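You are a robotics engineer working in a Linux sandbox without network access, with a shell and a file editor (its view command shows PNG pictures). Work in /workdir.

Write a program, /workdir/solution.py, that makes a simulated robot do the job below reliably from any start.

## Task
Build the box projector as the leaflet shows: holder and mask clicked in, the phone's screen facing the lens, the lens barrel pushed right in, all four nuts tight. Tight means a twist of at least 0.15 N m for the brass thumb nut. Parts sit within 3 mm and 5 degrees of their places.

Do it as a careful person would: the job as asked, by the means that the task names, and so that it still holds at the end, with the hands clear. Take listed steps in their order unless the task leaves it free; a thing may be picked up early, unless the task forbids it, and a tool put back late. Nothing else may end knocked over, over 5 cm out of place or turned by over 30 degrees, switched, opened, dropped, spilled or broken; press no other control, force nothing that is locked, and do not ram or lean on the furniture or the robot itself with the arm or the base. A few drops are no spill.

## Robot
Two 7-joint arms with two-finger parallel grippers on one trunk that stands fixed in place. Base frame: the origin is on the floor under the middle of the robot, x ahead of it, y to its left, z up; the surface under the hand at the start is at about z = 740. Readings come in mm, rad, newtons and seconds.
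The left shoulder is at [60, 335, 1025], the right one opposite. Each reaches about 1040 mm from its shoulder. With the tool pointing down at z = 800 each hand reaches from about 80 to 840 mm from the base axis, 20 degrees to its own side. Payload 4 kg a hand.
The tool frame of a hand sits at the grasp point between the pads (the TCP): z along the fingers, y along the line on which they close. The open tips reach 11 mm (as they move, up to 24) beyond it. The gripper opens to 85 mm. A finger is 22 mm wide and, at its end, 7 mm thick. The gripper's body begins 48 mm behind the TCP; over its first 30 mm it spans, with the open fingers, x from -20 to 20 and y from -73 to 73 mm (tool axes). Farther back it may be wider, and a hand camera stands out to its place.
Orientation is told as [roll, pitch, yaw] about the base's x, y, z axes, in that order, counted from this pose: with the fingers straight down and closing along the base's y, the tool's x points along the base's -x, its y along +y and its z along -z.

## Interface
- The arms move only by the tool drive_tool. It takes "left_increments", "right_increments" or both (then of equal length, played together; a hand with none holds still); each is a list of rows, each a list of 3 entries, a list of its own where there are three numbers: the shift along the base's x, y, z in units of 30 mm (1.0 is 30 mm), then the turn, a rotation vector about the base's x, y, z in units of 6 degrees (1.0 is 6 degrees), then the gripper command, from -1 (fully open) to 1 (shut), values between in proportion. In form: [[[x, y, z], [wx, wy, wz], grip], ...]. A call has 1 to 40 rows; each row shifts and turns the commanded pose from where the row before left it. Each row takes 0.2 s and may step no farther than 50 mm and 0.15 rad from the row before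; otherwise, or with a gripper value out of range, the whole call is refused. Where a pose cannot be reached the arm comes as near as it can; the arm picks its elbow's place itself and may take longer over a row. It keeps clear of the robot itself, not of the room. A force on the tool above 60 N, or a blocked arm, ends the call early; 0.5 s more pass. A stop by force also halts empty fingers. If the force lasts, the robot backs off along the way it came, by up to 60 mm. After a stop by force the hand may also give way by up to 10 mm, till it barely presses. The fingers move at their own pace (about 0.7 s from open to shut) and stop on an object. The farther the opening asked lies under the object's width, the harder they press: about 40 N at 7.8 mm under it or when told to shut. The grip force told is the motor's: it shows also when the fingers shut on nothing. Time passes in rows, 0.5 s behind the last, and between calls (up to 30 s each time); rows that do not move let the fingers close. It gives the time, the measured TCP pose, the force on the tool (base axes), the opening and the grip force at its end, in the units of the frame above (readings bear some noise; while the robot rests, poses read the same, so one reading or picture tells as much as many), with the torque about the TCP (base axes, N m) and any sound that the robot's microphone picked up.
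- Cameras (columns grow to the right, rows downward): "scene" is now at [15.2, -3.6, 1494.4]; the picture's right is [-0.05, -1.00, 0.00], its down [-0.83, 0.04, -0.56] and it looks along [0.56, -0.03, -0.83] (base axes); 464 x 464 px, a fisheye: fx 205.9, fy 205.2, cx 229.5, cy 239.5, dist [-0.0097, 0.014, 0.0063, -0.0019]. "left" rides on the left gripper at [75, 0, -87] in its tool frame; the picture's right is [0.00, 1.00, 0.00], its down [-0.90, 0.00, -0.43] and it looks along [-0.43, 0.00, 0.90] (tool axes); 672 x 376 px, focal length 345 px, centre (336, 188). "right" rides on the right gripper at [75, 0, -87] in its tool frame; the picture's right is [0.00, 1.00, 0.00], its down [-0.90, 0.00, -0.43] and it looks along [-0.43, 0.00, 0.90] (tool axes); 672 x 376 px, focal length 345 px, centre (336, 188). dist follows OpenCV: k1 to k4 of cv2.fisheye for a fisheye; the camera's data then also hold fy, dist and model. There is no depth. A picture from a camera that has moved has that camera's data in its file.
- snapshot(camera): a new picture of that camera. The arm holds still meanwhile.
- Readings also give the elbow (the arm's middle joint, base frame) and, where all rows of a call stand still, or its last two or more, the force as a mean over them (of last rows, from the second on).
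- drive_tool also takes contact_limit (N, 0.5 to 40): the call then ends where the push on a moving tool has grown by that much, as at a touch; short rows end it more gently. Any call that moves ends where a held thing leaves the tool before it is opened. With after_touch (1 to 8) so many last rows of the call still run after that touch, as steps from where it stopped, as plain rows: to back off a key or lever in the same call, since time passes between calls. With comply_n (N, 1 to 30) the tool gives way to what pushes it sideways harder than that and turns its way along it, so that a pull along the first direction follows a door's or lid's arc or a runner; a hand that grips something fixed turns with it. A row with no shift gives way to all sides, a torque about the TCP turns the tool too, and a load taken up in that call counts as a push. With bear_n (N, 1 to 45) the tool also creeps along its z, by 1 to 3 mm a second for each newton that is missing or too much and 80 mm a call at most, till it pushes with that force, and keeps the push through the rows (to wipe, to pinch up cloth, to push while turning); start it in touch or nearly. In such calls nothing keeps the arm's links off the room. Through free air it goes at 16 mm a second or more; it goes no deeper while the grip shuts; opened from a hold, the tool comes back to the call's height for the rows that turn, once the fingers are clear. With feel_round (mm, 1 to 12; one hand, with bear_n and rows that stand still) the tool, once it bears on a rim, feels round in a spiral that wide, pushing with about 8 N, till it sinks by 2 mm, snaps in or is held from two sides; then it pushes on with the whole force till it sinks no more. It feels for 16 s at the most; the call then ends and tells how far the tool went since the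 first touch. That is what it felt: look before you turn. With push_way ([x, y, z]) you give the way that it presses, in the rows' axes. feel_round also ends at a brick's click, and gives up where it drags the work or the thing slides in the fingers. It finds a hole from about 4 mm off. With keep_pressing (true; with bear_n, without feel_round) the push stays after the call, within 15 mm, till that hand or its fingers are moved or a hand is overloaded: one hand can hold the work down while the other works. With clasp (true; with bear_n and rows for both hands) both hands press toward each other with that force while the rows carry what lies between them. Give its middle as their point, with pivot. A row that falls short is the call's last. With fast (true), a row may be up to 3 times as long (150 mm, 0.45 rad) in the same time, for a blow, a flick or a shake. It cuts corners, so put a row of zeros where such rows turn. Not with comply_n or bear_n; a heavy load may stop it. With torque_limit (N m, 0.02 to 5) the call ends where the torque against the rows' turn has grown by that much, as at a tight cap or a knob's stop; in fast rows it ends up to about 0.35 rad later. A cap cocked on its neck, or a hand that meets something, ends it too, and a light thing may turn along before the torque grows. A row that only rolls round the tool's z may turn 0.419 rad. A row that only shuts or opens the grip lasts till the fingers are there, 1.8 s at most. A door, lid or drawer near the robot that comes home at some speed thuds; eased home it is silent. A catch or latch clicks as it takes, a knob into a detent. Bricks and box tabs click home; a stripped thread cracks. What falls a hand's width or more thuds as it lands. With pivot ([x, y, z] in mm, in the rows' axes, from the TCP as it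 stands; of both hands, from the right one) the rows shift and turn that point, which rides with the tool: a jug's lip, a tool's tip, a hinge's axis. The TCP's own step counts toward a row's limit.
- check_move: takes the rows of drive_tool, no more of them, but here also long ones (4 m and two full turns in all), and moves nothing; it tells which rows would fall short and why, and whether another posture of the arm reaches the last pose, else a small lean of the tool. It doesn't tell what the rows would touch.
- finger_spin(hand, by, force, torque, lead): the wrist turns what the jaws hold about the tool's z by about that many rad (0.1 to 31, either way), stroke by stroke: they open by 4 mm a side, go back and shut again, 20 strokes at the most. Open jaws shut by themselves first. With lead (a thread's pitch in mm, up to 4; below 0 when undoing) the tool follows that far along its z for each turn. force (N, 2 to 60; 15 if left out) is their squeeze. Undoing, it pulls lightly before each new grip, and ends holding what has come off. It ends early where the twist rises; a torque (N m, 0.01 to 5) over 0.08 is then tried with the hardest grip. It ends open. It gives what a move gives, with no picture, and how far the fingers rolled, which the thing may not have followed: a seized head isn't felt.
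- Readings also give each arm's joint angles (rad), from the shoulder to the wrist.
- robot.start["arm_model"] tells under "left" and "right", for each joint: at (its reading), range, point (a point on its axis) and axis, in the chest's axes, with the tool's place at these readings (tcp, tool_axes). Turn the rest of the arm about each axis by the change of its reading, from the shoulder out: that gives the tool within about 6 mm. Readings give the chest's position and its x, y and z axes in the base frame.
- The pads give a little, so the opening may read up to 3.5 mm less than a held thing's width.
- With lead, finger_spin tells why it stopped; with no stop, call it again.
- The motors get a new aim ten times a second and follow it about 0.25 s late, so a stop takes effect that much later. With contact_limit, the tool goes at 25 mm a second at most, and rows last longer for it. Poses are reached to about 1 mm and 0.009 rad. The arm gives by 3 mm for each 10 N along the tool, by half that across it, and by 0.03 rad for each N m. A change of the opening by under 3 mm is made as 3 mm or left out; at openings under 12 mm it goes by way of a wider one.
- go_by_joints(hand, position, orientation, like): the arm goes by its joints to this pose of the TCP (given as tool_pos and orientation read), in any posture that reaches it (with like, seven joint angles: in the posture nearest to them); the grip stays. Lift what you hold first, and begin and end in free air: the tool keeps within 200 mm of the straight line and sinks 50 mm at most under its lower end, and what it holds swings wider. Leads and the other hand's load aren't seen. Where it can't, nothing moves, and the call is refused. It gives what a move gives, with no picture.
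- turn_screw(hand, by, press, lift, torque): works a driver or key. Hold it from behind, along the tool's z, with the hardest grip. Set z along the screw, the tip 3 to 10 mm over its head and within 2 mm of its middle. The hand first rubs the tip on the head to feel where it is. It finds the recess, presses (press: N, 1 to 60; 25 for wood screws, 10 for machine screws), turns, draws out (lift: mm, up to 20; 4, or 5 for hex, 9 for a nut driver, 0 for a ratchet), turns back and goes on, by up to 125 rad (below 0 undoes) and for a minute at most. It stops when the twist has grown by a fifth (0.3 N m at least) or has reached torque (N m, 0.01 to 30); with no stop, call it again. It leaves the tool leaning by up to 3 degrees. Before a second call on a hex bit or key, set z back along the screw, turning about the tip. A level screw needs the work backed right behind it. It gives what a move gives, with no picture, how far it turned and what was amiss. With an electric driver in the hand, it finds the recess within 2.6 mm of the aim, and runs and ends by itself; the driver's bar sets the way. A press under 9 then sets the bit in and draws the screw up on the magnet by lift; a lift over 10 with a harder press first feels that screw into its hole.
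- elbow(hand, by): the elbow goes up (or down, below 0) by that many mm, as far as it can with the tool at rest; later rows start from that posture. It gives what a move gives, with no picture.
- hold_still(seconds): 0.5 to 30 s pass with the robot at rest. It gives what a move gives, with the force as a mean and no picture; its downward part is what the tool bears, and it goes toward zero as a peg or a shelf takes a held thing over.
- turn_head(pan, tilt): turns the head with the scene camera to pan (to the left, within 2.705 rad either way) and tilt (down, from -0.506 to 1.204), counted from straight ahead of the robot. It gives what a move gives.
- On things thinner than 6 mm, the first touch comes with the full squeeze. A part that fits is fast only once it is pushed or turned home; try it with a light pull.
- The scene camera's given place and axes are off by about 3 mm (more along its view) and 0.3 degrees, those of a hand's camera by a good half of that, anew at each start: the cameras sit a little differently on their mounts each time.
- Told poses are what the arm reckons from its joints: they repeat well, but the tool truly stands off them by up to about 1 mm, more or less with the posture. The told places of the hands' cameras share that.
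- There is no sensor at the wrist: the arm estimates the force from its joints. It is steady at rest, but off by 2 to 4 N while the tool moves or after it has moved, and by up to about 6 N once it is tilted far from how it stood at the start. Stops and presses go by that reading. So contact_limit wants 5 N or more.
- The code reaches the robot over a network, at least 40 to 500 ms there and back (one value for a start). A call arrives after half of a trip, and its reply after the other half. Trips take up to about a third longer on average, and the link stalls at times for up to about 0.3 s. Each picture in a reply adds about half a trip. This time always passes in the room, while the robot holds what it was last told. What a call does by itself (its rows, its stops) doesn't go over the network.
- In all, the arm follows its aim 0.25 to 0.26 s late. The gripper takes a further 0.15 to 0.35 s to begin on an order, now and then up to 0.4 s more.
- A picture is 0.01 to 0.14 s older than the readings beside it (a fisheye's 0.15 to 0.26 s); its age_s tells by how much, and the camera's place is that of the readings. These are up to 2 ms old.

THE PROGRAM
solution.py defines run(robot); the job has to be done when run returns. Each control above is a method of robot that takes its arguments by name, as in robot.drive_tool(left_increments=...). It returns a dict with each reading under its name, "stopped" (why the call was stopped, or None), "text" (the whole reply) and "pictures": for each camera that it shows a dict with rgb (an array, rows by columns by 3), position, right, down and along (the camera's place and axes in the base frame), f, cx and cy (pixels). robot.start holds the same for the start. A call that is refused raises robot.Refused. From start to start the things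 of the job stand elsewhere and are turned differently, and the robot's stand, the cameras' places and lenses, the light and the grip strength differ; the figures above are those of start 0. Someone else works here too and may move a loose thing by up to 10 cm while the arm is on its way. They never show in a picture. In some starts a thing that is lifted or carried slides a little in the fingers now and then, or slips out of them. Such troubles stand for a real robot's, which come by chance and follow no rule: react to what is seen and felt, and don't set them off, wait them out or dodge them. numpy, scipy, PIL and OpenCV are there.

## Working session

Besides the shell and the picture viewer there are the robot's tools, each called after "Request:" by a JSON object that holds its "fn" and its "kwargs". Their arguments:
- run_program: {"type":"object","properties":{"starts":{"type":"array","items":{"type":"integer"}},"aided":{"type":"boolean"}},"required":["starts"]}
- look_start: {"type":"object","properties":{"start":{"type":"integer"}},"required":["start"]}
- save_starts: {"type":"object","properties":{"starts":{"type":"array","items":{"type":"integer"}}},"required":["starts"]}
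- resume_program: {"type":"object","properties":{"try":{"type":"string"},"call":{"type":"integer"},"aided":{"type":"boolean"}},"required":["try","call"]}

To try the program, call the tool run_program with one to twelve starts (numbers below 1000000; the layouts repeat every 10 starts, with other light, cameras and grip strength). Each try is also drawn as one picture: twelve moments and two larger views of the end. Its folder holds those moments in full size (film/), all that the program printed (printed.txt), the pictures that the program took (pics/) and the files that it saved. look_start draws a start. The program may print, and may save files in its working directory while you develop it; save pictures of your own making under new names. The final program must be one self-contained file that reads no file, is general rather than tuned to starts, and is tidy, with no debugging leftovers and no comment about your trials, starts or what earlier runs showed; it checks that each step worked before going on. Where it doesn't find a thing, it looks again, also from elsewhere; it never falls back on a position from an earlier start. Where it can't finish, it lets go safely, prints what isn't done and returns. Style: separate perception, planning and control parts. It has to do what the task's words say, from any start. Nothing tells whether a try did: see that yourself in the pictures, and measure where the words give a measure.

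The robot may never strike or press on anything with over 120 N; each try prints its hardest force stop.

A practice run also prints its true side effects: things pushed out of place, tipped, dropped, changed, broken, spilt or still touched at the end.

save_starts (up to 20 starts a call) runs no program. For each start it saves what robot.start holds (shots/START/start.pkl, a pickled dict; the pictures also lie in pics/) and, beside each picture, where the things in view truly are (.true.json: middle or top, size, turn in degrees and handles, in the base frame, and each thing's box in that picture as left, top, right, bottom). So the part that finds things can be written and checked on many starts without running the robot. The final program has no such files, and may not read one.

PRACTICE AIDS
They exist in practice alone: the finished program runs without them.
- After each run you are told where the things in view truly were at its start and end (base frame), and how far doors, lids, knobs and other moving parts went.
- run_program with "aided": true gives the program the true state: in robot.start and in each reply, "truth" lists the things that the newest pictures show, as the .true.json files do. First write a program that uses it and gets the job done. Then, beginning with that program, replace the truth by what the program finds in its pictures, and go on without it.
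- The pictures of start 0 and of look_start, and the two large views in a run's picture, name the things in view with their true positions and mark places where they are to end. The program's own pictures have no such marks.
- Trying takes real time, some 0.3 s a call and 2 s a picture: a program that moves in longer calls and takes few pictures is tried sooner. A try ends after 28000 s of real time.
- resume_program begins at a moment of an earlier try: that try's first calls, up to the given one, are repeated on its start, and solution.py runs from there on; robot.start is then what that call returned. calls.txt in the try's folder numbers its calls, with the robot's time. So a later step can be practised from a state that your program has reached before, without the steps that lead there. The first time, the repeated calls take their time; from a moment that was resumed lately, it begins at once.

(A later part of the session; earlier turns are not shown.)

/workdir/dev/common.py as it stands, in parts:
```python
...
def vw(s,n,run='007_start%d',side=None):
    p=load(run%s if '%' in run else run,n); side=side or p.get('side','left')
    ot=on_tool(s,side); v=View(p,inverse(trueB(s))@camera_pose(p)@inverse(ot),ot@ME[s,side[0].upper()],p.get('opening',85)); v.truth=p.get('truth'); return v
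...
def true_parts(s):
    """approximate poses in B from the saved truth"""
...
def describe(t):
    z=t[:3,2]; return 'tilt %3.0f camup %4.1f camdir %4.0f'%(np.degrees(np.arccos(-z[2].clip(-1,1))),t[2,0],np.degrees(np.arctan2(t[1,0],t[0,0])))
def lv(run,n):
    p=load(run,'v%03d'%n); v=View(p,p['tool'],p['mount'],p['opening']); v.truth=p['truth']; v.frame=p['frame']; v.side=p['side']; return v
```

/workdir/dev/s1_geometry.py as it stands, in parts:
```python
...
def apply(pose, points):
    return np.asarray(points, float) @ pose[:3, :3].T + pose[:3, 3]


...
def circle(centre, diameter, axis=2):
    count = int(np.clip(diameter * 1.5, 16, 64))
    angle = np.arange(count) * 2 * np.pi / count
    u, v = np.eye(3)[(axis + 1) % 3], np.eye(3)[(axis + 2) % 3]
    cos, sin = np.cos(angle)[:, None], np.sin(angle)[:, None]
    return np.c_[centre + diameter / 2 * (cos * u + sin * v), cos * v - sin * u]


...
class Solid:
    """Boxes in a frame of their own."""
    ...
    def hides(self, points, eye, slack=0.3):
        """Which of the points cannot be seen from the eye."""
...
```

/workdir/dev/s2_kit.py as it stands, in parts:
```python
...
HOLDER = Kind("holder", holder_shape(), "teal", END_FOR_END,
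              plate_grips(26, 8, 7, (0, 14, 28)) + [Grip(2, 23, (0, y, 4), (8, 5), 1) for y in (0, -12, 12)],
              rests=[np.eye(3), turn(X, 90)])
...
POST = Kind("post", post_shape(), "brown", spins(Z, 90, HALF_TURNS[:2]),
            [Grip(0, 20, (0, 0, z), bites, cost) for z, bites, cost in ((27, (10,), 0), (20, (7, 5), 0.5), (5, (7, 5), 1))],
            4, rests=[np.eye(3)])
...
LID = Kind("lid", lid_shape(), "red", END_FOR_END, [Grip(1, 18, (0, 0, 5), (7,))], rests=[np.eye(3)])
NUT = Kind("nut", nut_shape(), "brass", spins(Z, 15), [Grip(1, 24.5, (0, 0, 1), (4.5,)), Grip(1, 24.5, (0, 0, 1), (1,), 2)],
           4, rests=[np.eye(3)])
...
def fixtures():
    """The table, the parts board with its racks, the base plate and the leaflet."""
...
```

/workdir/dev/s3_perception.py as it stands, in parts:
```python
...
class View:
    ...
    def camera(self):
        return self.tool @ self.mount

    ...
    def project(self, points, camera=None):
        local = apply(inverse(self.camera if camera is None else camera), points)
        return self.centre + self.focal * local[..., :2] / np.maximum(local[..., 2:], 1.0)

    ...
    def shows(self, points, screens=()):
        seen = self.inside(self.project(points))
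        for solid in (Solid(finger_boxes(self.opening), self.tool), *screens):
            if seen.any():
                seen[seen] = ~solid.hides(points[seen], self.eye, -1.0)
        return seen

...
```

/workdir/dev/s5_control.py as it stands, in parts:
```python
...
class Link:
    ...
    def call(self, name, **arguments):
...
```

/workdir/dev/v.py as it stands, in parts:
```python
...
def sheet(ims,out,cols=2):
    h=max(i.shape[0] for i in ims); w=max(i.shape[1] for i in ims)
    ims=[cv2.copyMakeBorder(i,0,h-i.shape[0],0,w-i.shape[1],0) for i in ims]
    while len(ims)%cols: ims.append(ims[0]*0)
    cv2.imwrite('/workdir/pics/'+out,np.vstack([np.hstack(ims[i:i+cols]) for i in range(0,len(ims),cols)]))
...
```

View /workdir/runs/013_start0/film.png

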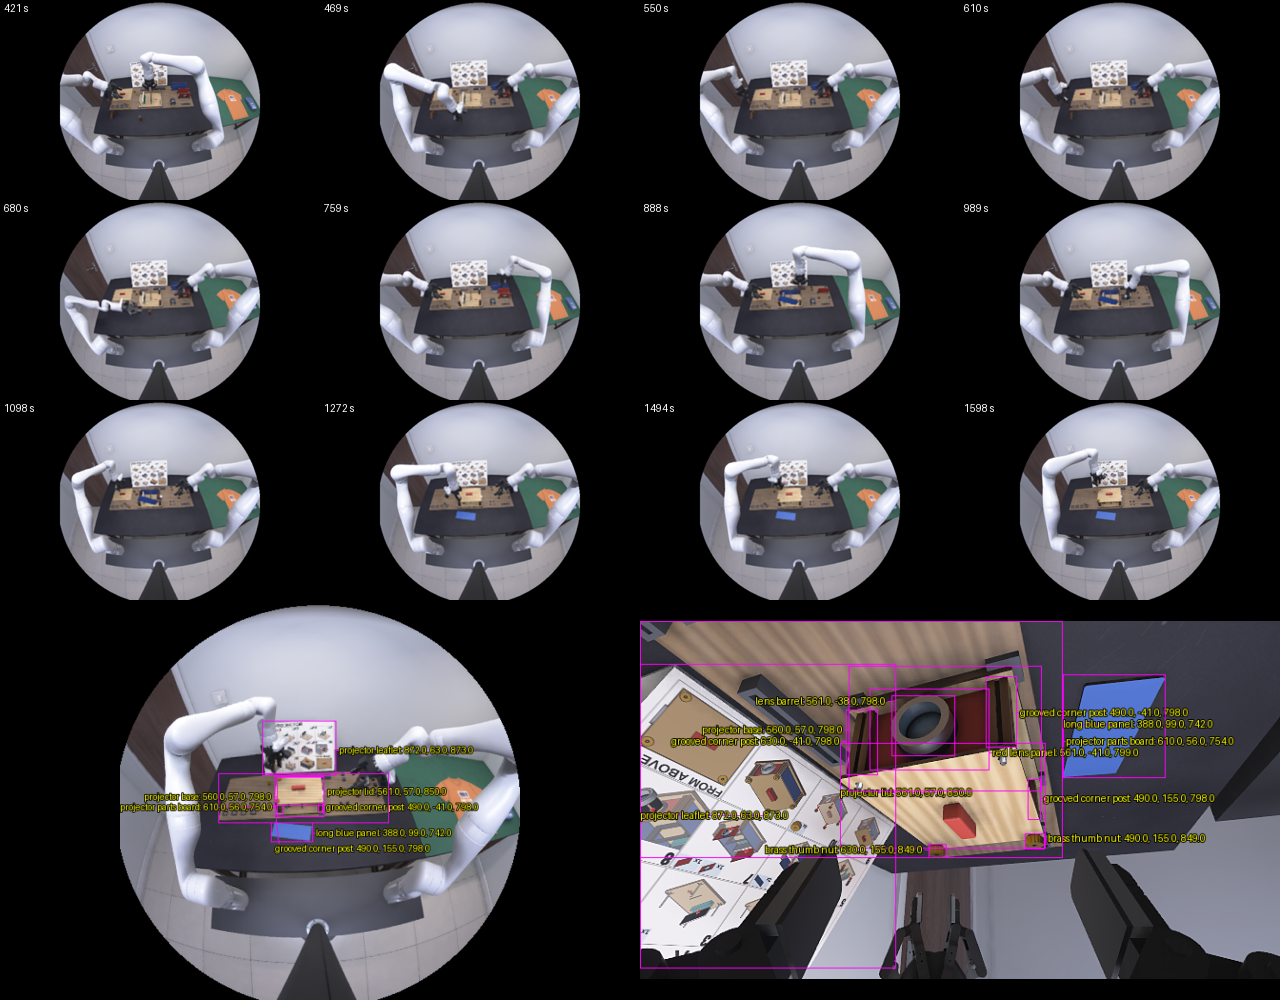

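```bash
cd /workdir; ls runs/013_start0/film; grep -v '  \. \|STATE\|anchor' runs/012_start0/log.txt | sed 's/aim-tool.*//; s/  */ /g' | cut -c1-150 | tail -42; cd dev; python -c "
from common import *
ims=[lv('013_start0',n).rgb[...,::-1] for n in (2,3,15,16)]
sheet(ims,'a.png')"; cat ../runs/013_start0/printed.txt | head; grep -n "finge" ../runs/013_start0/log.txt | cut -c1-600 | head -5
```

```text
00_421s.png
01_469s.png
02_550s.png
03_610s.png
04_680s.png
05_759s.png
06_888s.png
07_989s.png
08_1098s.png
09_1272s.png
10_1494s.png
11_1598s.png
[206 777] inhand 1 [ 6. -0.3 -6.42 0.1 3.79 -0.31] q 0.92 81 [0.66 0.06 2.09 0.04 1.72 0.05]
[206 777] inhand 1 [-6.47 0.17 -0.48 -0.46 -0.24 0.14] q 0.83 190 [0.58 0.32 0.1 0.14 0.08 0.1 ]
[206 777] inhand 2 [-6.76 -0.02 -0.37 -0.08 -0.26 0.15] q 0.80 287 [0.14 0.06 0.1 0.05 0.09 0.05]
[206 777] held at [-3.78 -1.43 83.99 -0.29 0.03 0.46] [ -3.78 68.57 121.99] truth (array([ -3., 70., 122.]), -90.0, 1)
[210 784] PROBE [3 0 0] from [ 2.75 -0.1 78.18] part [ 0.97 -0.17 68.61 -0.18 0.55 -0.08] F [-2.3 0.3 -0.6] 
[215 791] PROBE [2 0 0] from [ 1.22 -0.51 78.65] part [ 1.03 0.2 69.75 -0.07 0.32 -0.11] F [-0.9 1.69 0.9 ] 
[220 800] PROBE [0. 2.5 0. ] from [-0.56 1.68 79.48] part [-1.05 2.67 77.73 0.1 -0.14 -0.16] F [ 2.18 0.37 10.6 ] 
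[225 807] PROBE [0. 1.5 0. ] from [-1.06 1.68 79.38] part [-0.85 1.85 77.53 0.21 -0.14 -0.19] F [0.89 0.08 7.4 ] 
[228 813] feel1 part [-0.86 0.02 8.77 -0.18 0.14 -0.08] F [1.59 1.8 0.81] 
[229 815] feel2 part [-1.42 0.51 -0.51 -0.12 0.66 0.02] F [ 1.2 -1.01 4.9 ] 
[234 824] released truth (array([-1., 71., 38.]), -90.0, 0)
[239 832] fit b1 [ 7.32 0.21 0.87 0.28 -0.14 -0.13] q 0.82 175 [0.76 0.04 0.67 0.07 0.48 0.02]
[242 836] fit b1 [ 5.98 0.06 0.83 0.32 0.12 -0.11] q 0.80 282 [0.77 0.05 0.64 0.08 0.47 0.02]
[244 840] gripped 4.0 4
[251 850] inhand 1 [ 3.37 -0.33 -4.73 0.24 1.93 -0.52] q 0.96 87 [0.69 0.05 1.8 0.03 1.45 0.04]
[251 850] inhand 1 [-6.22 0.09 -0.97 -0.35 1.32 -0.28] q 0.91 153 [1.45 0.21 0.46 0.11 0.26 0.07]
[251 850] inhand 2 [-6.92 -0.19 -0.52 0.1 1.6 -0.34] q 0.91 249 [0.35 0.05 0.29 0.04 0.26 0.04]
[251 850] held at [-8.42 0.42 84.05 0.31 2.3 0.02] [ -8.42 -69.58 122.05] truth (array([ -8., -69., 123.]), -90.0, 1)
[253 857] feel1 part [ 0.28 -0.26 7.94 -0.19 0. 0.07] F [0.99 1.1 1.21] 
[254 859] feel2 part [-0.47 -0.05 -0.86 -0.08 -0.45 0.06] F [1.38 0.77 9.4 ] 
[259 867] released truth (array([ -0., -70., 38.]), -90.0, 0)
[264 874] fit lens [-0.59 0.82 1.3 0.26 -0.12 0.03] q 0.91 219 [0.16 0.04 0.47 0.07 0.37 0.04]
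[267 878] fit lens [-0.44 0.72 0.97 0.19 -0.05 0.09] q 0.88 418 [0.16 0.04 0.41 0.08 0.36 0.03]
[269 882] gripped 14.1 14
[276 895] inhand 1 [-0.25 -0.25 0.86 0.54 -0.19 -0.02] q 0.88 187 [0.12 0.03 0.5 0.04 0.32 0.02]
[276 895] inhand 1 [ 0.98 0.47 -0.74 -0.32 -0.25 0.01] q 0.94 229 [0.12 0.43 0.13 0.25 0.12 0.24]
[276 895] inhand 2 [-0.24 0.08 -0.37 -0.23 -0.21 -0.03] q 0.93 417 [0.09 0.04 0.1 0.06 0.14 0.04]
[276 895] held at [-0.51 -0.34 81.81 -0.12 -0.17 -0.2 ] [ 97.49 -0.34 119.81] truth (array([ 98., 1., 120.]), 180.0, 0)
[278 902] feel1 part [-0.12 0.9 9.01 -0.12 -0.17 -0.2 ] F [-0. 1.2 -0.8] 
[279 904] feel2 part [-0.12 0.9 -0.39 0.11 -0.29 -0.2 ] F [ 0.29 -1.42 7.8 ] 
[284 912] released truth (array([99., 2., 38.]), 180.0, 0)
[289 924] fit red [ 6.54 0.48 0.89 0.17 -0.15 0.07] q 0.74 126 [0.35 0.04 0.68 0.08 0.49 0.03]
[292 927] fit red [11.14 0.5 1.12 0.29 -0.09 0. ] q 0.72 260 [0.27 0.04 0.65 0.07 0.46 0.03]
[294 931] gripped 4.0 4
[301 946] inhand 1 [ 0.56 -3.34 -6.17 -2.53 -0.21 -0.17] q 0.98 83 [0.77 0.04 1.44 0.04 1.59 0.05]
[301 946] inhand 1 [ 0.73 -0.44 -2.78 -0.2 -0.46 0.21] q 0.63 172 [0.11 0.42 0.19 0.22 0.11 0.23]
[301 946] inhand 2 [ 0.65 -0.71 -2.76 -0.36 -0.22 -0.23] q 0.74 253 [0.11 0.06 0.06 0.05 0.09 0.07]
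[301 946] held at [ 0.46 0.07 86.4 0.37 0.13 -0.39] [-97.54 0.07 124.4 ] truth (array([-97., 15., 124.]), 180.0, 1)
[303 950] feel1 part [-3.14 -1.33 59.49 0.02 0.52 0.65] F [ 0.1 0.6 -0.7] 
[304 952] feel2 part [-3.56 -0.52 58.4 0.42 0.81 0.57] F [0.1 0.6 0.5] 
[309 958] released truth (array([-100., 6., 72.]), -179.0, 49)
[310 960] real 949.3395595550537
197:[187 1272]   . finge l {'by': 31, 'force': 15, 'torque': 0.3, 'lead': 1.0} [490.4, 154.9, 875.7] F [-0.3, -1.2, 0.9] T [0.24, -0.23, 0.09] o 37.2 q [-0.26  0.88 -1.15  1.67  0.84  1.18  3.02] ['fingers rolled: 13.788', 'strokes: 5']
199:[187 1272] None ['fingers rolled: 13.788', 'strokes: 5']
202:[189 1345]   . finge l {'by': 31, 'force': 15, 'torque': 0.3, 'lead': 1.0} [489.7, 155.1, 874.6] F [-0.2, -0.1, 1.8] T [0.0, -0.18, 0.14] o 37.2 q [-0.24  0.84 -1.09  1.68  0.81  1.15  3.05] ['fingers rolled: 15.708', 'strokes: 6']
204:[189 1345] None ['fingers rolled: 15.708', 'strokes: 6']
207:[191 1385]   . finge l {'by': 31, 'force': 15, 'torque': 0.3, 'lead': 1.0} [489.4, 154.8, 874.4] F [-0.4, -1.8, 0.0] T [0.29, -0.28, 0.16] o 36.5 q [-0.04  0.66 -0.67  1.68  0.47  0.97  1.65] ['fingers rolled: 5.603', 'strokes: 4', 'stopped: the twist at the wrist rose to the torque asked for']
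```

View /workdir/pics/a.png

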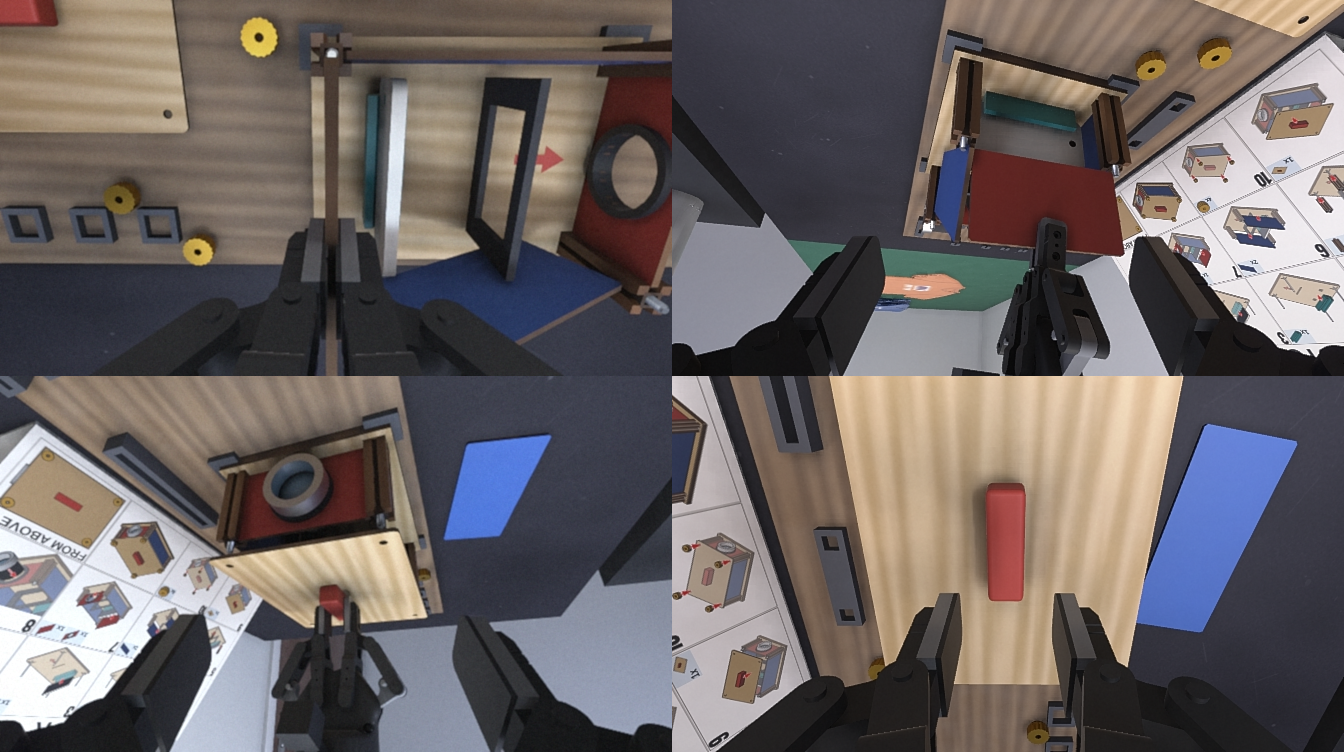

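```bash
cd /workdir; grep -n "" runs/012_start0/log.txt | sed -n '/\[25[3-9] /p;/\[2[67][0-9] /p' | cut -c1-190 | grep -v "inhand\|anchor"; cd dev; python -c "
from common import *
import glob
fs=sorted(glob.glob('/workdir/runs/012_start0/v*.pkl')); n=len(fs); print(n)
for k in range(n-12,n):
    v=lv('012_start0',k); print(k,v.side,[(t['centre'],t['yaw'],t['tilt']) for t in v.truth if 'blue' in t['name']])
for k in range(0,18):
    v=lv('013_start0',k); print(k,v.side,[(t['centre'],t['yaw'],t['tilt']) for t in v.truth if 'blue' in t['name']])
"
```

```text
294:[253 857]   . drive r {'contact_limit': 10} [491.2, 67.1, 849.1] F [1.1, -1.0, 1.2] T [-0.01, 0.44, 0.27] o 4.0 q [ 0.27  0.99 -0.92  1.31  0.74  1.13  0.36] 
295:[253 857] feel1 part [ 0.28 -0.26  7.94 -0.19  0.    0.07] F [0.99 1.1  1.21] aim-tool [0.13 0.28 0.06]
296:[254 859]   . drive r {'contact_limit': 10} [491.3, 68.2, 840.2] F [0.8, -1.4, 9.4] T [-0.22, 0.39, 0.25] o 4.0 q [ 0.28  1.   -0.9   1.31  0.74  1.12  0.36] 
297:[254 859] feel2 part [-0.47 -0.05 -0.86 -0.08 -0.45  0.06] F [1.38 0.77 9.4 ] aim-tool [-0.01 -0.8  -5.04]
298:[255 861]   . drive r  [491.1, 68.3, 840.2] F [1.3, -1.2, 1.3] T [0.14, 0.36, 0.24] o 19.9 q [ 0.28  1.   -0.9   1.31  0.74  1.12  0.36] 
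299:[256 864]   . drive r  [491.5, 63.1, 911.6] F [2.2, -0.8, -0.5] T [0.18, 0.5, -0.03] o 19.9 q [ 0.24  0.9  -0.96  1.27  0.67  1.21  0.41] 
300:[257 865]   . drive r  [491.4, 63.1, 910.6] F [2.7, -1.1, -0.6] T [0.24, 0.58, 0.02] o 19.9 q [ 0.24  0.9  -0.96  1.27  0.67  1.21  0.41] 
301:[259 867]   . look r v035
302:[259 867] released truth (array([ -0., -70.,  38.]), -90.0, 0)
303:[260 869]   . drive r  [491.4, 63.1, 910.6] F [2.7, -1.0, -0.7] T [0.23, 0.58, 0.02] o 38.0 q [ 0.24  0.9  -0.96  1.27  0.67  1.21  0.41] 
304:[261 872]   . go_by r dq 0.03 [575.6, -311.1, 897.8] F [1.2, 0.8, -0.4] T [-0.2, 0.44, 0.11] o 38.0 q [-0.48  0.84 -0.97  1.46  0.7   1.22  0.99] 
305:[262 872]   . drive r  [575.8, -310.6, 897.6] F [1.1, 0.9, -0.4] T [-0.22, 0.43, 0.1] o 38.0 q [-0.47  0.84 -0.97  1.45  0.7   1.22  0.99] 
306:[264 874]   . look r v036
307:[264 874] fit lens [-0.59  0.82  1.3   0.26 -0.12  0.03] q 0.91 219 [0.16 0.04 0.47 0.07 0.37 0.04]
308:[265 876]   . drive r  [575.5, -310.0, 853.6] F [0.9, -1.7, -1.1] T [0.21, 0.35, 0.04] o 38.0 q [-0.46  0.89 -0.92  1.51  0.75  1.12  0.95] 
309:[267 878]   . look r v037
310:[267 878] fit lens [-0.44  0.72  0.97  0.19 -0.05  0.09] q 0.88 418 [0.16 0.04 0.41 0.08 0.36 0.03]
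311:[268 881]   . drive r {'contact_limit': 8.0} [575.3, -310.6, 828.7] F [1.2, -1.2, -0.2] T [0.08, 0.28, 0.15] o 38.0 q [-0.45  0.92 -0.89  1.54  0.78  1.07  0.93] 
312:[269 882]   . drive r  [575.3, -310.6, 828.6] F [1.0, -1.1, -0.1] T [0.09, 0.29, 0.16] o 14.1 q [-0.45  0.92 -0.89  1.54  0.78  1.07  0.93] 
313:[269 882] gripped 14.1 14
314:[270 884]   . drive r  [575.6, -310.0, 852.5] F [1.1, -1.9, -0.3] T [0.21, 0.26, -0.01] o 14.1 q [-0.46  0.89 -0.93  1.51  0.76  1.13  0.94] 
315:[271 886]   . drive r  [575.9, -310.2, 954.9] F [1.1, -1.5, -0.1] T [0.22, 0.33, 0.07] o 14.1 q [-0.47  0.77 -0.99  1.36  0.64  1.34  1.04] 
316:[272 892]   . go_by r dq 0.04 [561.5, -43.8, 953.9] F [1.3, -2.1, -1.0] T [0.31, 0.29, 0.02] o 14.1 q [ 0.26  0.78 -0.56  1.11  0.39  1.36 -0.76] 
317:[273 893]   . drive r  [561.0, -43.8, 922.4] F [1.0, -1.0, -1.3] T [0.06, 0.35, 0.13] o 14.1 q [ 0.26  0.8  -0.54  1.17  0.39  1.28 -0.78] 
318:[275 895]   . look r v038
319:[276 895]   . look l v039
325:[276 895] held at [-0.51 -0.34 81.81 -0.12 -0.17 -0.2 ] [ 97.49  -0.34 119.81] truth (array([ 98.,   1., 120.]), 180.0, 0)
326:[277 898]   . drive r  [560.8, -44.7, 919.2] F [0.8, 0.9, -0.1] T [-0.19, 0.4, 0.2] o 14.1 q [ 0.26  0.8  -0.54  1.18  0.39  1.27 -0.78] 
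327:[278 902]   . drive r {'contact_limit': 10} [561.9, -44.0, 849.8] F [1.2, 0.0, -0.8] T [-0.18, 0.36, 0.2] o 14.1 q [ 0.26  0.88 -0.53  1.26  0.44  1.11 -0.82] 
328:[278 902] feel1 part [-0.12  0.9   9.01 -0.12 -0.17 -0.2 ] F [-0.   1.2 -0.8] aim-tool [-1.   -0.24 -1.01]
329:[279 904]   . drive r {'contact_limit': 10} [561.7, -43.9, 840.4] F [-1.4, -0.3, 7.8] T [-0.18, 0.35, 0.26] o 14.1 q [ 0.26  0.89 -0.52  1.28  0.45  1.09 -0.83] 
330:[279 904] feel2 part [-0.12  0.9  -0.39  0.11 -0.29 -0.2 ] F [ 0.29 -1.42  7.8 ] aim-tool [-0.84 -0.32 -5.61]
46
34 left [([491.0, 63.0, 884.0], -90.0, 1), ([631.0, 56.0, 799.0], -90.0, 0)]
35 right [([490.0, 55.0, 799.0], -90.0, 0), ([631.0, 56.0, 799.0], -90.0, 0)]
36 right [([490.0, 55.0, 799.0], -90.0, 0), ([631.0, 56.0, 799.0], -90.0, 0)]
37 right [([490.0, 55.0, 799.0], -90.0, 0), ([631.0, 56.0, 799.0], -90.0, 0)]
38 right [([490.0, 55.0, 799.0], -90.0, 0), ([631.0, 56.0, 799.0], -90.0, 0)]
39 left [([490.0, 55.0, 799.0], -90.0, 0), ([631.0, 56.0, 799.0], -90.0, 0)]
40 right [([490.0, 55.0, 799.0], -90.0, 0), ([631.0, 56.0, 799.0], -90.0, 0)]
41 right [([490.0, 55.0, 799.0], -90.0, 0), ([631.0, 56.0, 799.0], -90.0, 0)]
42 right [([490.0, 55.0, 799.0], -90.0, 0), ([631.0, 56.0, 799.0], -90.0, 0)]
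43 right [([490.0, 55.0, 799.0], -90.0, 0), ([631.0, 56.0, 799.0], -90.0, 0)]
44 left [([490.0, 55.0, 799.0], -90.0, 0), ([631.0, 56.0, 799.0], -90.0, 0)]
45 right [([490.0, 55.0, 799.0], -90.0, 0), ([631.0, 55.0, 799.0], -90.0, 0)]
0 right [([494.0, 64.0, 838.0], -91.0, 29), ([631.0, 56.0, 799.0], -90.0, 0)]
1 right [([494.0, 64.0, 838.0], -91.0, 29), ([631.0, 56.0, 799.0], -90.0, 0)]
2 right [([494.0, 64.0, 838.0], -91.0, 29), ([631.0, 56.0, 799.0], -90.0, 0)]
3 left [([494.0, 64.0, 838.0], -91.0, 29), ([631.0, 56.0, 799.0], -90.0, 0)]
4 right [([494.0, 64.0, 838.0], -91.0, 29), ([631.0, 55.0, 799.0], -90.0, 0)]
5 right [([494.0, 64.0, 838.0], -91.0, 29), ([631.0, 55.0, 799.0], -90.0, 0)]
6 right [([494.0, 64.0, 838.0], -91.0, 29), ([631.0, 55.0, 799.0], -90.0, 0)]
7 right [([494.0, 64.0, 838.0], -91.0, 29), ([631.0, 55.0, 799.0], -90.0, 0)]
8 left [([494.0, 64.0, 838.0], -91.0, 29), ([631.0, 55.0, 799.0], -90.0, 0)]
9 right [([494.0, 68.0, 838.0], -91.0, 29), ([631.0, 57.0, 799.0], -90.0, 0)]
10 left [([494.0, 68.0, 838.0], -91.0, 29), ([631.0, 57.0, 799.0], -90.0, 0)]
11 right [([494.0, 68.0, 838.0], -91.0, 29), ([631.0, 57.0, 799.0], -90.0, 0)]
12 left [([494.0, 68.0, 838.0], -91.0, 29), ([631.0, 57.0, 799.0], -90.0, 0)]
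13 left [([494.0, 68.0, 838.0], -91.0, 29), ([631.0, 57.0, 799.0], -90.0, 0)]
14 left [([388.0, 99.0, 742.0], -100.0, 90), ([631.0, 57.0, 799.0], -90.0, 0)]
15 right [([388.0, 99.0, 742.0], -100.0, 90), ([631.0, 57.0, 799.0], -90.0, 0)]
16 left [([388.0, 99.0, 742.0], -100.0, 90), ([631.0, 57.0, 799.0], -90.0, 0)]
17 left [([388.0, 99.0, 742.0], -100.0, 90), ([631.0, 57.0, 799.0], -90.0, 0)]
```

```bash
cd /workdir/dev
python -c "
from common import *
ims=[vw(s,n).rgb[...,::-1] for s,n in ((4,'Ls0'),(4,'Ls1'),(8,'Ls2'),(8,'Ls3'),(3,'Ls0'),(3,'Rs0'))]
sheet(ims,'a.png')
for n in ('Ls0','Ls1','Ls2','Ls3','Rs0','Rs1','Rs2'):
    v=vw(4,n); print(n,v.eye,v.camera[:3,2],describe(v.tool))
for s in range(10):
    print(s,[(k.name[0],tuple(p[:3,3].round().astype(int).tolist())) for k,p in true_parts(s) if k in (POST,NUT,LID,HOLDER)])
"; ls ../runs/007_start4
```

```text
Ls0 [-129.83 -126.89  349.66] [-0.   -0.01 -1.  ] tilt  25 camup  0.4 camdir   90
Ls1 [-378.83 -126.69  349.25] [-0.   -0.01 -1.  ] tilt  25 camup  0.4 camdir   90
Ls2 [-379.23  103.91  349.15] [-0.   -0.01 -1.  ] tilt  25 camup  0.4 camdir   90
Ls3 [-129.23  103.51  349.35] [-0.   -0.01 -1.  ] tilt  25 camup  0.4 camdir   90
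Rs0 [149.04 104.95 348.13] [ 0.   -0.01 -1.  ] tilt  25 camup  0.4 camdir   90
Rs1 [348.64 104.85 347.53] [ 0.   -0.01 -1.  ] tilt  25 camup  0.4 camdir   90
Rs2 [299.34 -45.44 348.13] [ 0.   -0.01 -1.  ] tilt  25 camup  0.4 camdir   90
0 [('p', (-399, -166, -11)), ('p', (-356, -150, 19)), ('p', (-449, -21, 28)), ('p', (-85, -218, 19)), ('l', (-322, 102, 0)), ('h', (-75, 150, 4)), ('n', (-211, -80, -5)), ('n', (-268, -34, -5)), ('n', (-149, 85, -5)), ('n', (-178, 130, -5))]
1 [('p', (-412, -60, 28)), ('p', (-450, -149, 19)), ('p', (-330, -115, 19)), ('p', (-243, 14, 28)), ('l', (-389, 66, 0)), ('h', (-31, 156, 4)), ('n', (-178, -115, -14)), ('n', (-192, -16, -5)), ('n', (-178, 34, -5)), ('n', (-168, 98, -5))]
2 [('p', (-411, -142, 19)), ('p', (-365, -116, 19)), ('p', (-296, -137, 19)), ('p', (-182, -154, -11)), ('l', (-322, 102, 0)), ('h', (-75, 150, 4)), ('n', (-160, -202, -14)), ('n', (-168, -14, -5)), ('n', (-168, 42, -5)), ('n', (-168, 98, -5))]
3 [('p', (-412, -60, 28)), ('p', (-397, -119, 19)), ('p', (-318, -129, 19)), ('p', (-65, -222, 19)), ('l', (-400, 104, 0)), ('h', (-75, 150, 4)), ('n', (-196, -183, -14)), ('n', (-178, -19, -5)), ('n', (-168, 42, -5)), ('n', (-230, 64, -5))]
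4 [('p', (-443, -146, 19)), ('p', (-323, -158, -11)), ('p', (-343, -119, 19)), ('p', (-211, -231, 19)), ('l', (-322, 102, 0)), ('h', (-36, 181, 3)), ('n', (-206, -108, -10)), ('n', (-213, -35, -5)), ('n', (-168, 42, -5)), ('n', (-168, 134, -5))]
5 [('p', (-322, -147, 19)), ('p', (-356, -60, 28)), ('p', (-419, -137, 19)), ('p', (-267, -8, 28)), ('l', (-322, 102, 0)), ('h', (-148, 171, 4)), ('n', (-219, -109, -10)), ('n', (-180, -35, -5)), ('n', (-168, 42, -5)), ('n', (-168, 98, -5))]
6 [('p', (-396, -160, -11)), ('p', (-291, -9, 28)), ('p', (-284, -148, 19)), ('p', (-159, -205, 19)), ('l', (-322, 102, 0)), ('h', (-75, 150, 4)), ('n', (-127, -146, -14)), ('n', (-207, -26, -5)), ('n', (-168, 42, -5)), ('n', (-160, 92, -5))]
7 [('p', (-439, -11, 28)), ('p', (-358, -117, 19)), ('p', (-333, -158, -11)), ('p', (-180, -33, 28)), ('l', (-322, 102, 0)), ('h', (-75, 150, 4)), ('n', (-210, -160, -14)), ('n', (-250, -19, -5)), ('n', (-146, 23, -5)), ('n', (-168, 98, -5))]
8 [('p', (-304, -149, 19)), ('p', (-370, -19, 28)), ('p', (-418, -19, 28)), ('p', (-260, -156, -11)), ('l', (-322, 102, 0)), ('h', (-109, 194, 1)), ('n', (-133, -217, -14)), ('n', (-200, -20, -5)), ('n', (-155, 37, -5)), ('n', (-168, 98, -5))]
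9 [('p', (-283, -142, 19)), ('p', (-393, -131, 19)), ('p', (-341, -140, 19)), ('p', (-144, -169, 19)), ('l', (-412, 93, 0)), ('h', (-75, 150, 4)), ('n', (-233, -189, -14)), ('n', (-168, -14, -5)), ('n', (-168, 42, -5)), ('n', (-213, 111, -5))]
Lc0.pkl
Lc1.pkl
Lc2.pkl
Lc3.pkl
Lo0.pkl
Lo1.pkl
Lo2.pkl
Lo3.pkl
Ls0.pkl
Ls1.pkl
Ls2.pkl
Ls3.pkl
Rc0.pkl
Rc1.pkl
Rc2.pkl
Rc3.pkl
Rs0.pkl
Rs1.pkl
Rs2.pkl
calls.txt
film
film.png
pics
printed.txt
solution.py
```

View /workdir/pics/a.png

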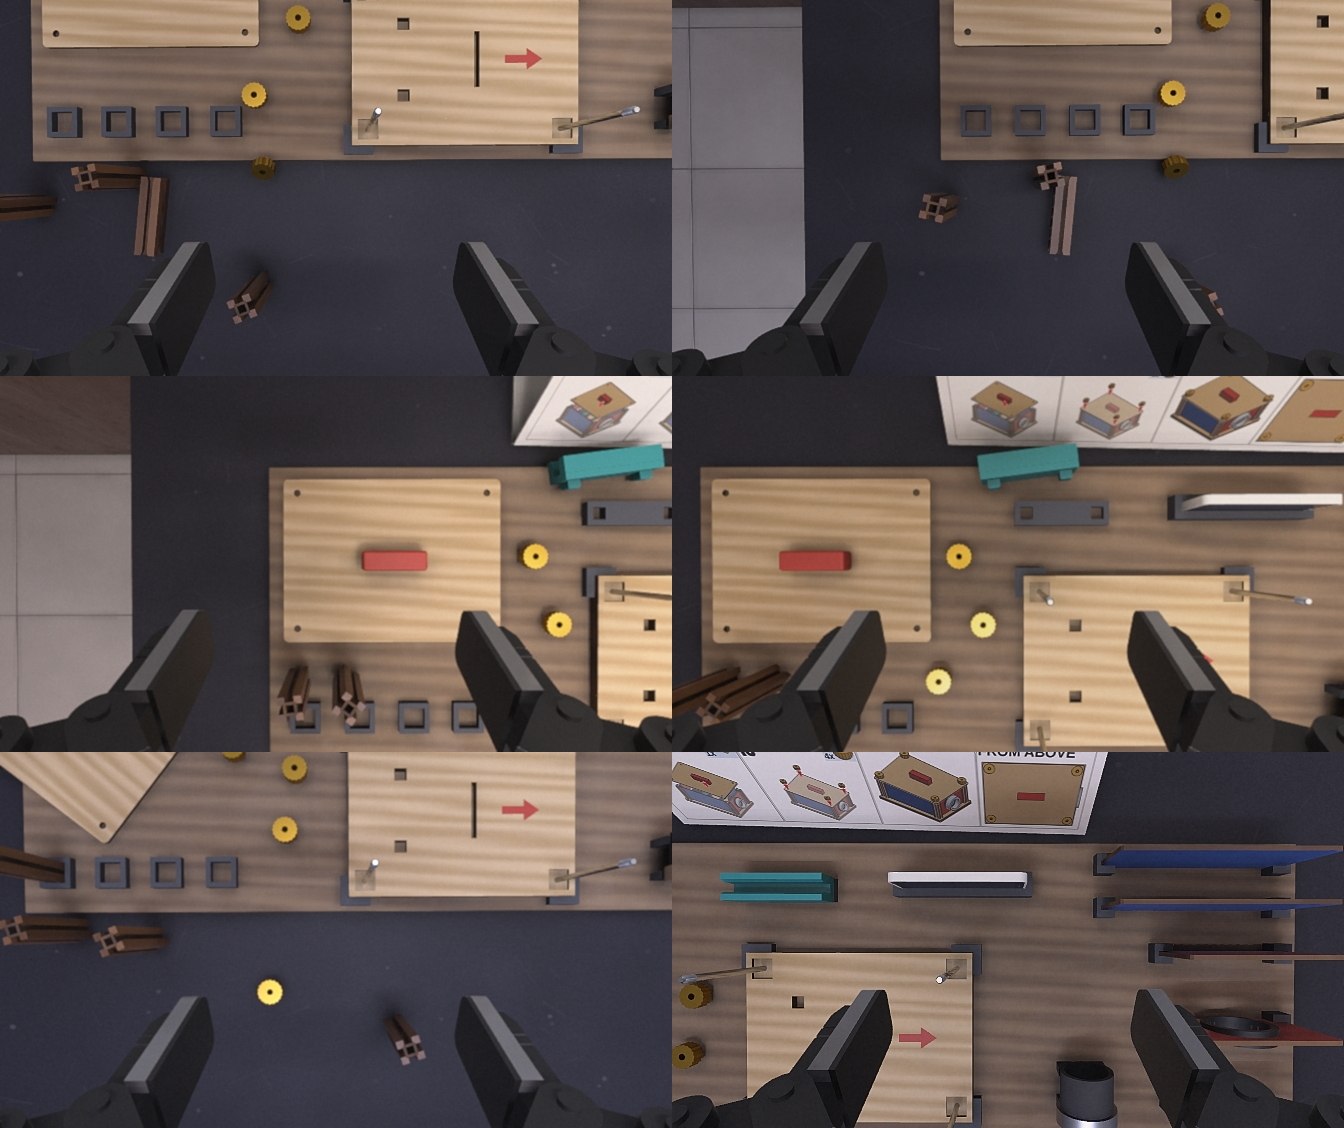

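```bash
cd /workdir/dev; cat > t_col.py <<'E'
from common import *
import collections
def surface(kind,pose,v,others):
    pts=[]
    rng=np.random.default_rng(0)
    bs=kind.shape.boxes if kind is not LID else kind.shape.boxes[1:]
    for b in bs:
        for ax in range(3):
            for sd in (0,1):
                p=b[0]+(b[1]-b[0])*(0.2+0.6*rng.random((12,3))); p[:,ax]=b[sd,ax]; pts.append(p)
    p=apply(pose,np.vstack(pts)); ok=v.shows(p,others); ok&=~Solid(kind.shape.boxes,pose).hides(p,v.eye)
    return p[ok]
def px(v,p):
    u=np.round(v.project(p)).astype(int); return cv2.GaussianBlur(v.rgb,(0,0),.8)[u[:,1],u[:,0]].astype(float)
D=collections.defaultdict(list)
for s in range(10):
    parts=true_parts(s)
    for side,names in (('left',['Ls0','Ls1','Ls2','Ls3']),('right',['Rs0','Rs1','Rs2'])):
        v=vw(s,side[0].upper()+'c0',side=side)
        g=np.array([(x,y,0) for x in range(-40,0,4) for y in range(-50,50,4)],float); ref=np.median(px(v,g[v.shows(g)]),0)
        print(s,side,ref,end=' | ')
        for n in names:
            v=vw(s,n,side=side)
            if v.shows(g).sum()>50: print(np.median(px(v,g[v.shows(g)]),0),end=' ')
            for k,p in parts:
                q=surface(k,p,v,[Solid(kk.shape.boxes,pp) for kk,pp in parts if pp is not p]+[fixtures()['racks'],fixtures()['table']])
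                if len(q): D[k.name].append((px(v,q)+3)/(ref+3))
            for nm,gg in (('board',np.array([(x,y,-12) for x in range(-440,300,9) for y in range(-95,195,9)],float)),('table',np.array([(x,y,-21) for x in range(-440,300,12) for y in range(-250,-110,12)],float)),('base',g)):
                gg=gg[v.shows(gg,[Solid(kk.shape.boxes,pp) for kk,pp in parts]+[fixtures()['racks']]+([fixtures()['base']] if nm!='base' else []))]
                if len(gg): D[nm].append((px(v,gg[::5])+3)/(ref+3))
        print()
im=np.full((900,1300,3),255,np.uint8)
cols=dict(zip(D,[(0,0,0),(255,0,0),(0,160,0),(0,0,255),(0,200,200),(200,0,200),(200,200,0),(120,120,120),(0,120,255),(120,0,0),(0,0,120),(120,200,120),(200,150,200)]))
for i,(k,c) in enumerate(sorted(D.items(),key=lambda kv:kv[0] not in('board','table'))):
    c=np.log(np.vstack(c)); a,b,l=c[:,0]-c[:,1],c[:,2]-c[:,1],c.mean(1)
    print('%-16s'%k,len(c),'r-g',np.percentile(a,[5,25,50,75,95]),'b-g',np.percentile(b,[5,25,50,75,95]),'l',np.percentile(l,[5,50,95]))
    for x,y in list(zip(a,b))[::1+len(a)//1200]: cv2.circle(im,(int(650+x*380),int(450-y*300)),1,cols[k],-1)
    cv2.putText(im,k,(10,20+20*i),0,.6,cols[k],2)
cv2.imwrite('/workdir/pics/a.png',im)
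E
python t_col.py
```

```text
0 left [212.  183.  147.5] | [237. 203. 163.] [209. 181. 150.] 
0 right [225.  202.  167.5] | [216. 194. 161.] 
1 left [186. 165. 135.] | [195.5 173.  142.5] [191. 171. 144.] 
1 right [172.  147.  122.5] | 
2 left [206. 178. 149.] | [196. 169. 142.] [195. 170. 147.] 
2 right [206.  175.  143.5] | [222.  191.  157.5] 
3 left [228. 197. 169.] | [197. 169. 145.] [226. 197. 173.] 
3 right [187. 159. 134.] | [190. 161. 137.] 
4 left [195. 165. 135.] | [195. 165. 135.] [204. 175. 147.] 
4 right [200.5 168.  134. ] | [216. 181. 144.] 
5 left [202. 181. 151.] | [225. 203. 171.] [203.5 186.  160. ] 
5 right [221. 182. 144.] | 
6 left [183.  147.  115.5] | [193.  155.5 122. ] [189.  154.5 124. ] 
6 right [186. 160. 131.] | [178.  154.5 125. ] [195. 169. 137.] 
7 left [174.  155.5 139. ] | [208. 186. 167.] [210.  188.5 171. ] 
7 right [197.  169.5 144. ] | [224.  193.  163.5] 
8 left [194. 160. 122.] | [213. 177. 136.] [212. 180. 143.] 
8 right [197. 176. 143.] | 
9 left [255. 217. 173.] | [255. 215. 172.] [254. 214. 176.] 
9 right [196. 161. 125.] | [205. 170. 131.] [220.5 182.  142. ] 
board            8609 r-g [-0.01  0.    0.01  0.02  0.05] b-g [0.05 0.07 0.08 0.09 0.11] l [-0.71 -0.45 -0.25]
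table            2284 r-g [-0.16 -0.15 -0.14 -0.13 -0.09] b-g [0.33 0.35 0.36 0.37 0.39] l [-1.21 -0.98 -0.82]
post             2798 r-g [-0.04  0.05  0.09  0.15  0.2 ] b-g [-0.05  0.02  0.09  0.15  0.25] l [-1.95 -1.26 -0.55]
nut              15595 r-g [-0.1   0.03  0.08  0.13  0.29] b-g [-1.23 -0.75 -0.63 -0.5  -0.1 ] l [-2.01 -0.61  0.1 ]
base             1307 r-g [-0.03 -0.01 -0.    0.01  0.02] b-g [-0.04 -0.01  0.01  0.03  0.05] l [-0.11  0.04  0.17]
lid              793 r-g [0.33 0.53 0.6  0.67 0.74] b-g [0.04 0.09 0.15 0.17 0.2 ] l [-1.17 -0.64 -0.3 ]
holder           2894 r-g [-0.98 -0.83 -0.72 -0.58 -0.28] b-g [0.18 0.23 0.25 0.27 0.3 ] l [-1.24 -0.69 -0.25]
phone            1281 r-g [-0.2  -0.16 -0.14 -0.12 -0.06] b-g [0.18 0.21 0.26 0.39 0.43] l [-1.63 -0.71  0.4 ]
blue panel       2420 r-g [-0.52 -0.44 -0.31 -0.03  0.06] b-g [0.09 0.31 0.7  0.78 0.83] l [-1.34 -1.01 -0.62]
plain red panel  1731 r-g [0.02 0.11 0.28 0.75 0.8 ] b-g [0.03 0.11 0.15 0.2  0.36] l [-1.44 -1.09 -0.53]
lens panel       2342 r-g [-0.17 -0.14 -0.09  0.09  0.46] b-g [0.02 0.12 0.26 0.29 0.32] l [-1.69 -1.15 -0.51]
lens barrel      2061 r-g [-0.21 -0.16 -0.13 -0.05 -0.01] b-g [0.11 0.2  0.26 0.29 0.33] l [-2.14 -0.92  0.27]
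mask             2060 r-g [-0.17 -0.14 -0.11 -0.06  0.01] b-g [0.11 0.23 0.28 0.31 0.36] l [-1.8  -1.32 -0.58]
```

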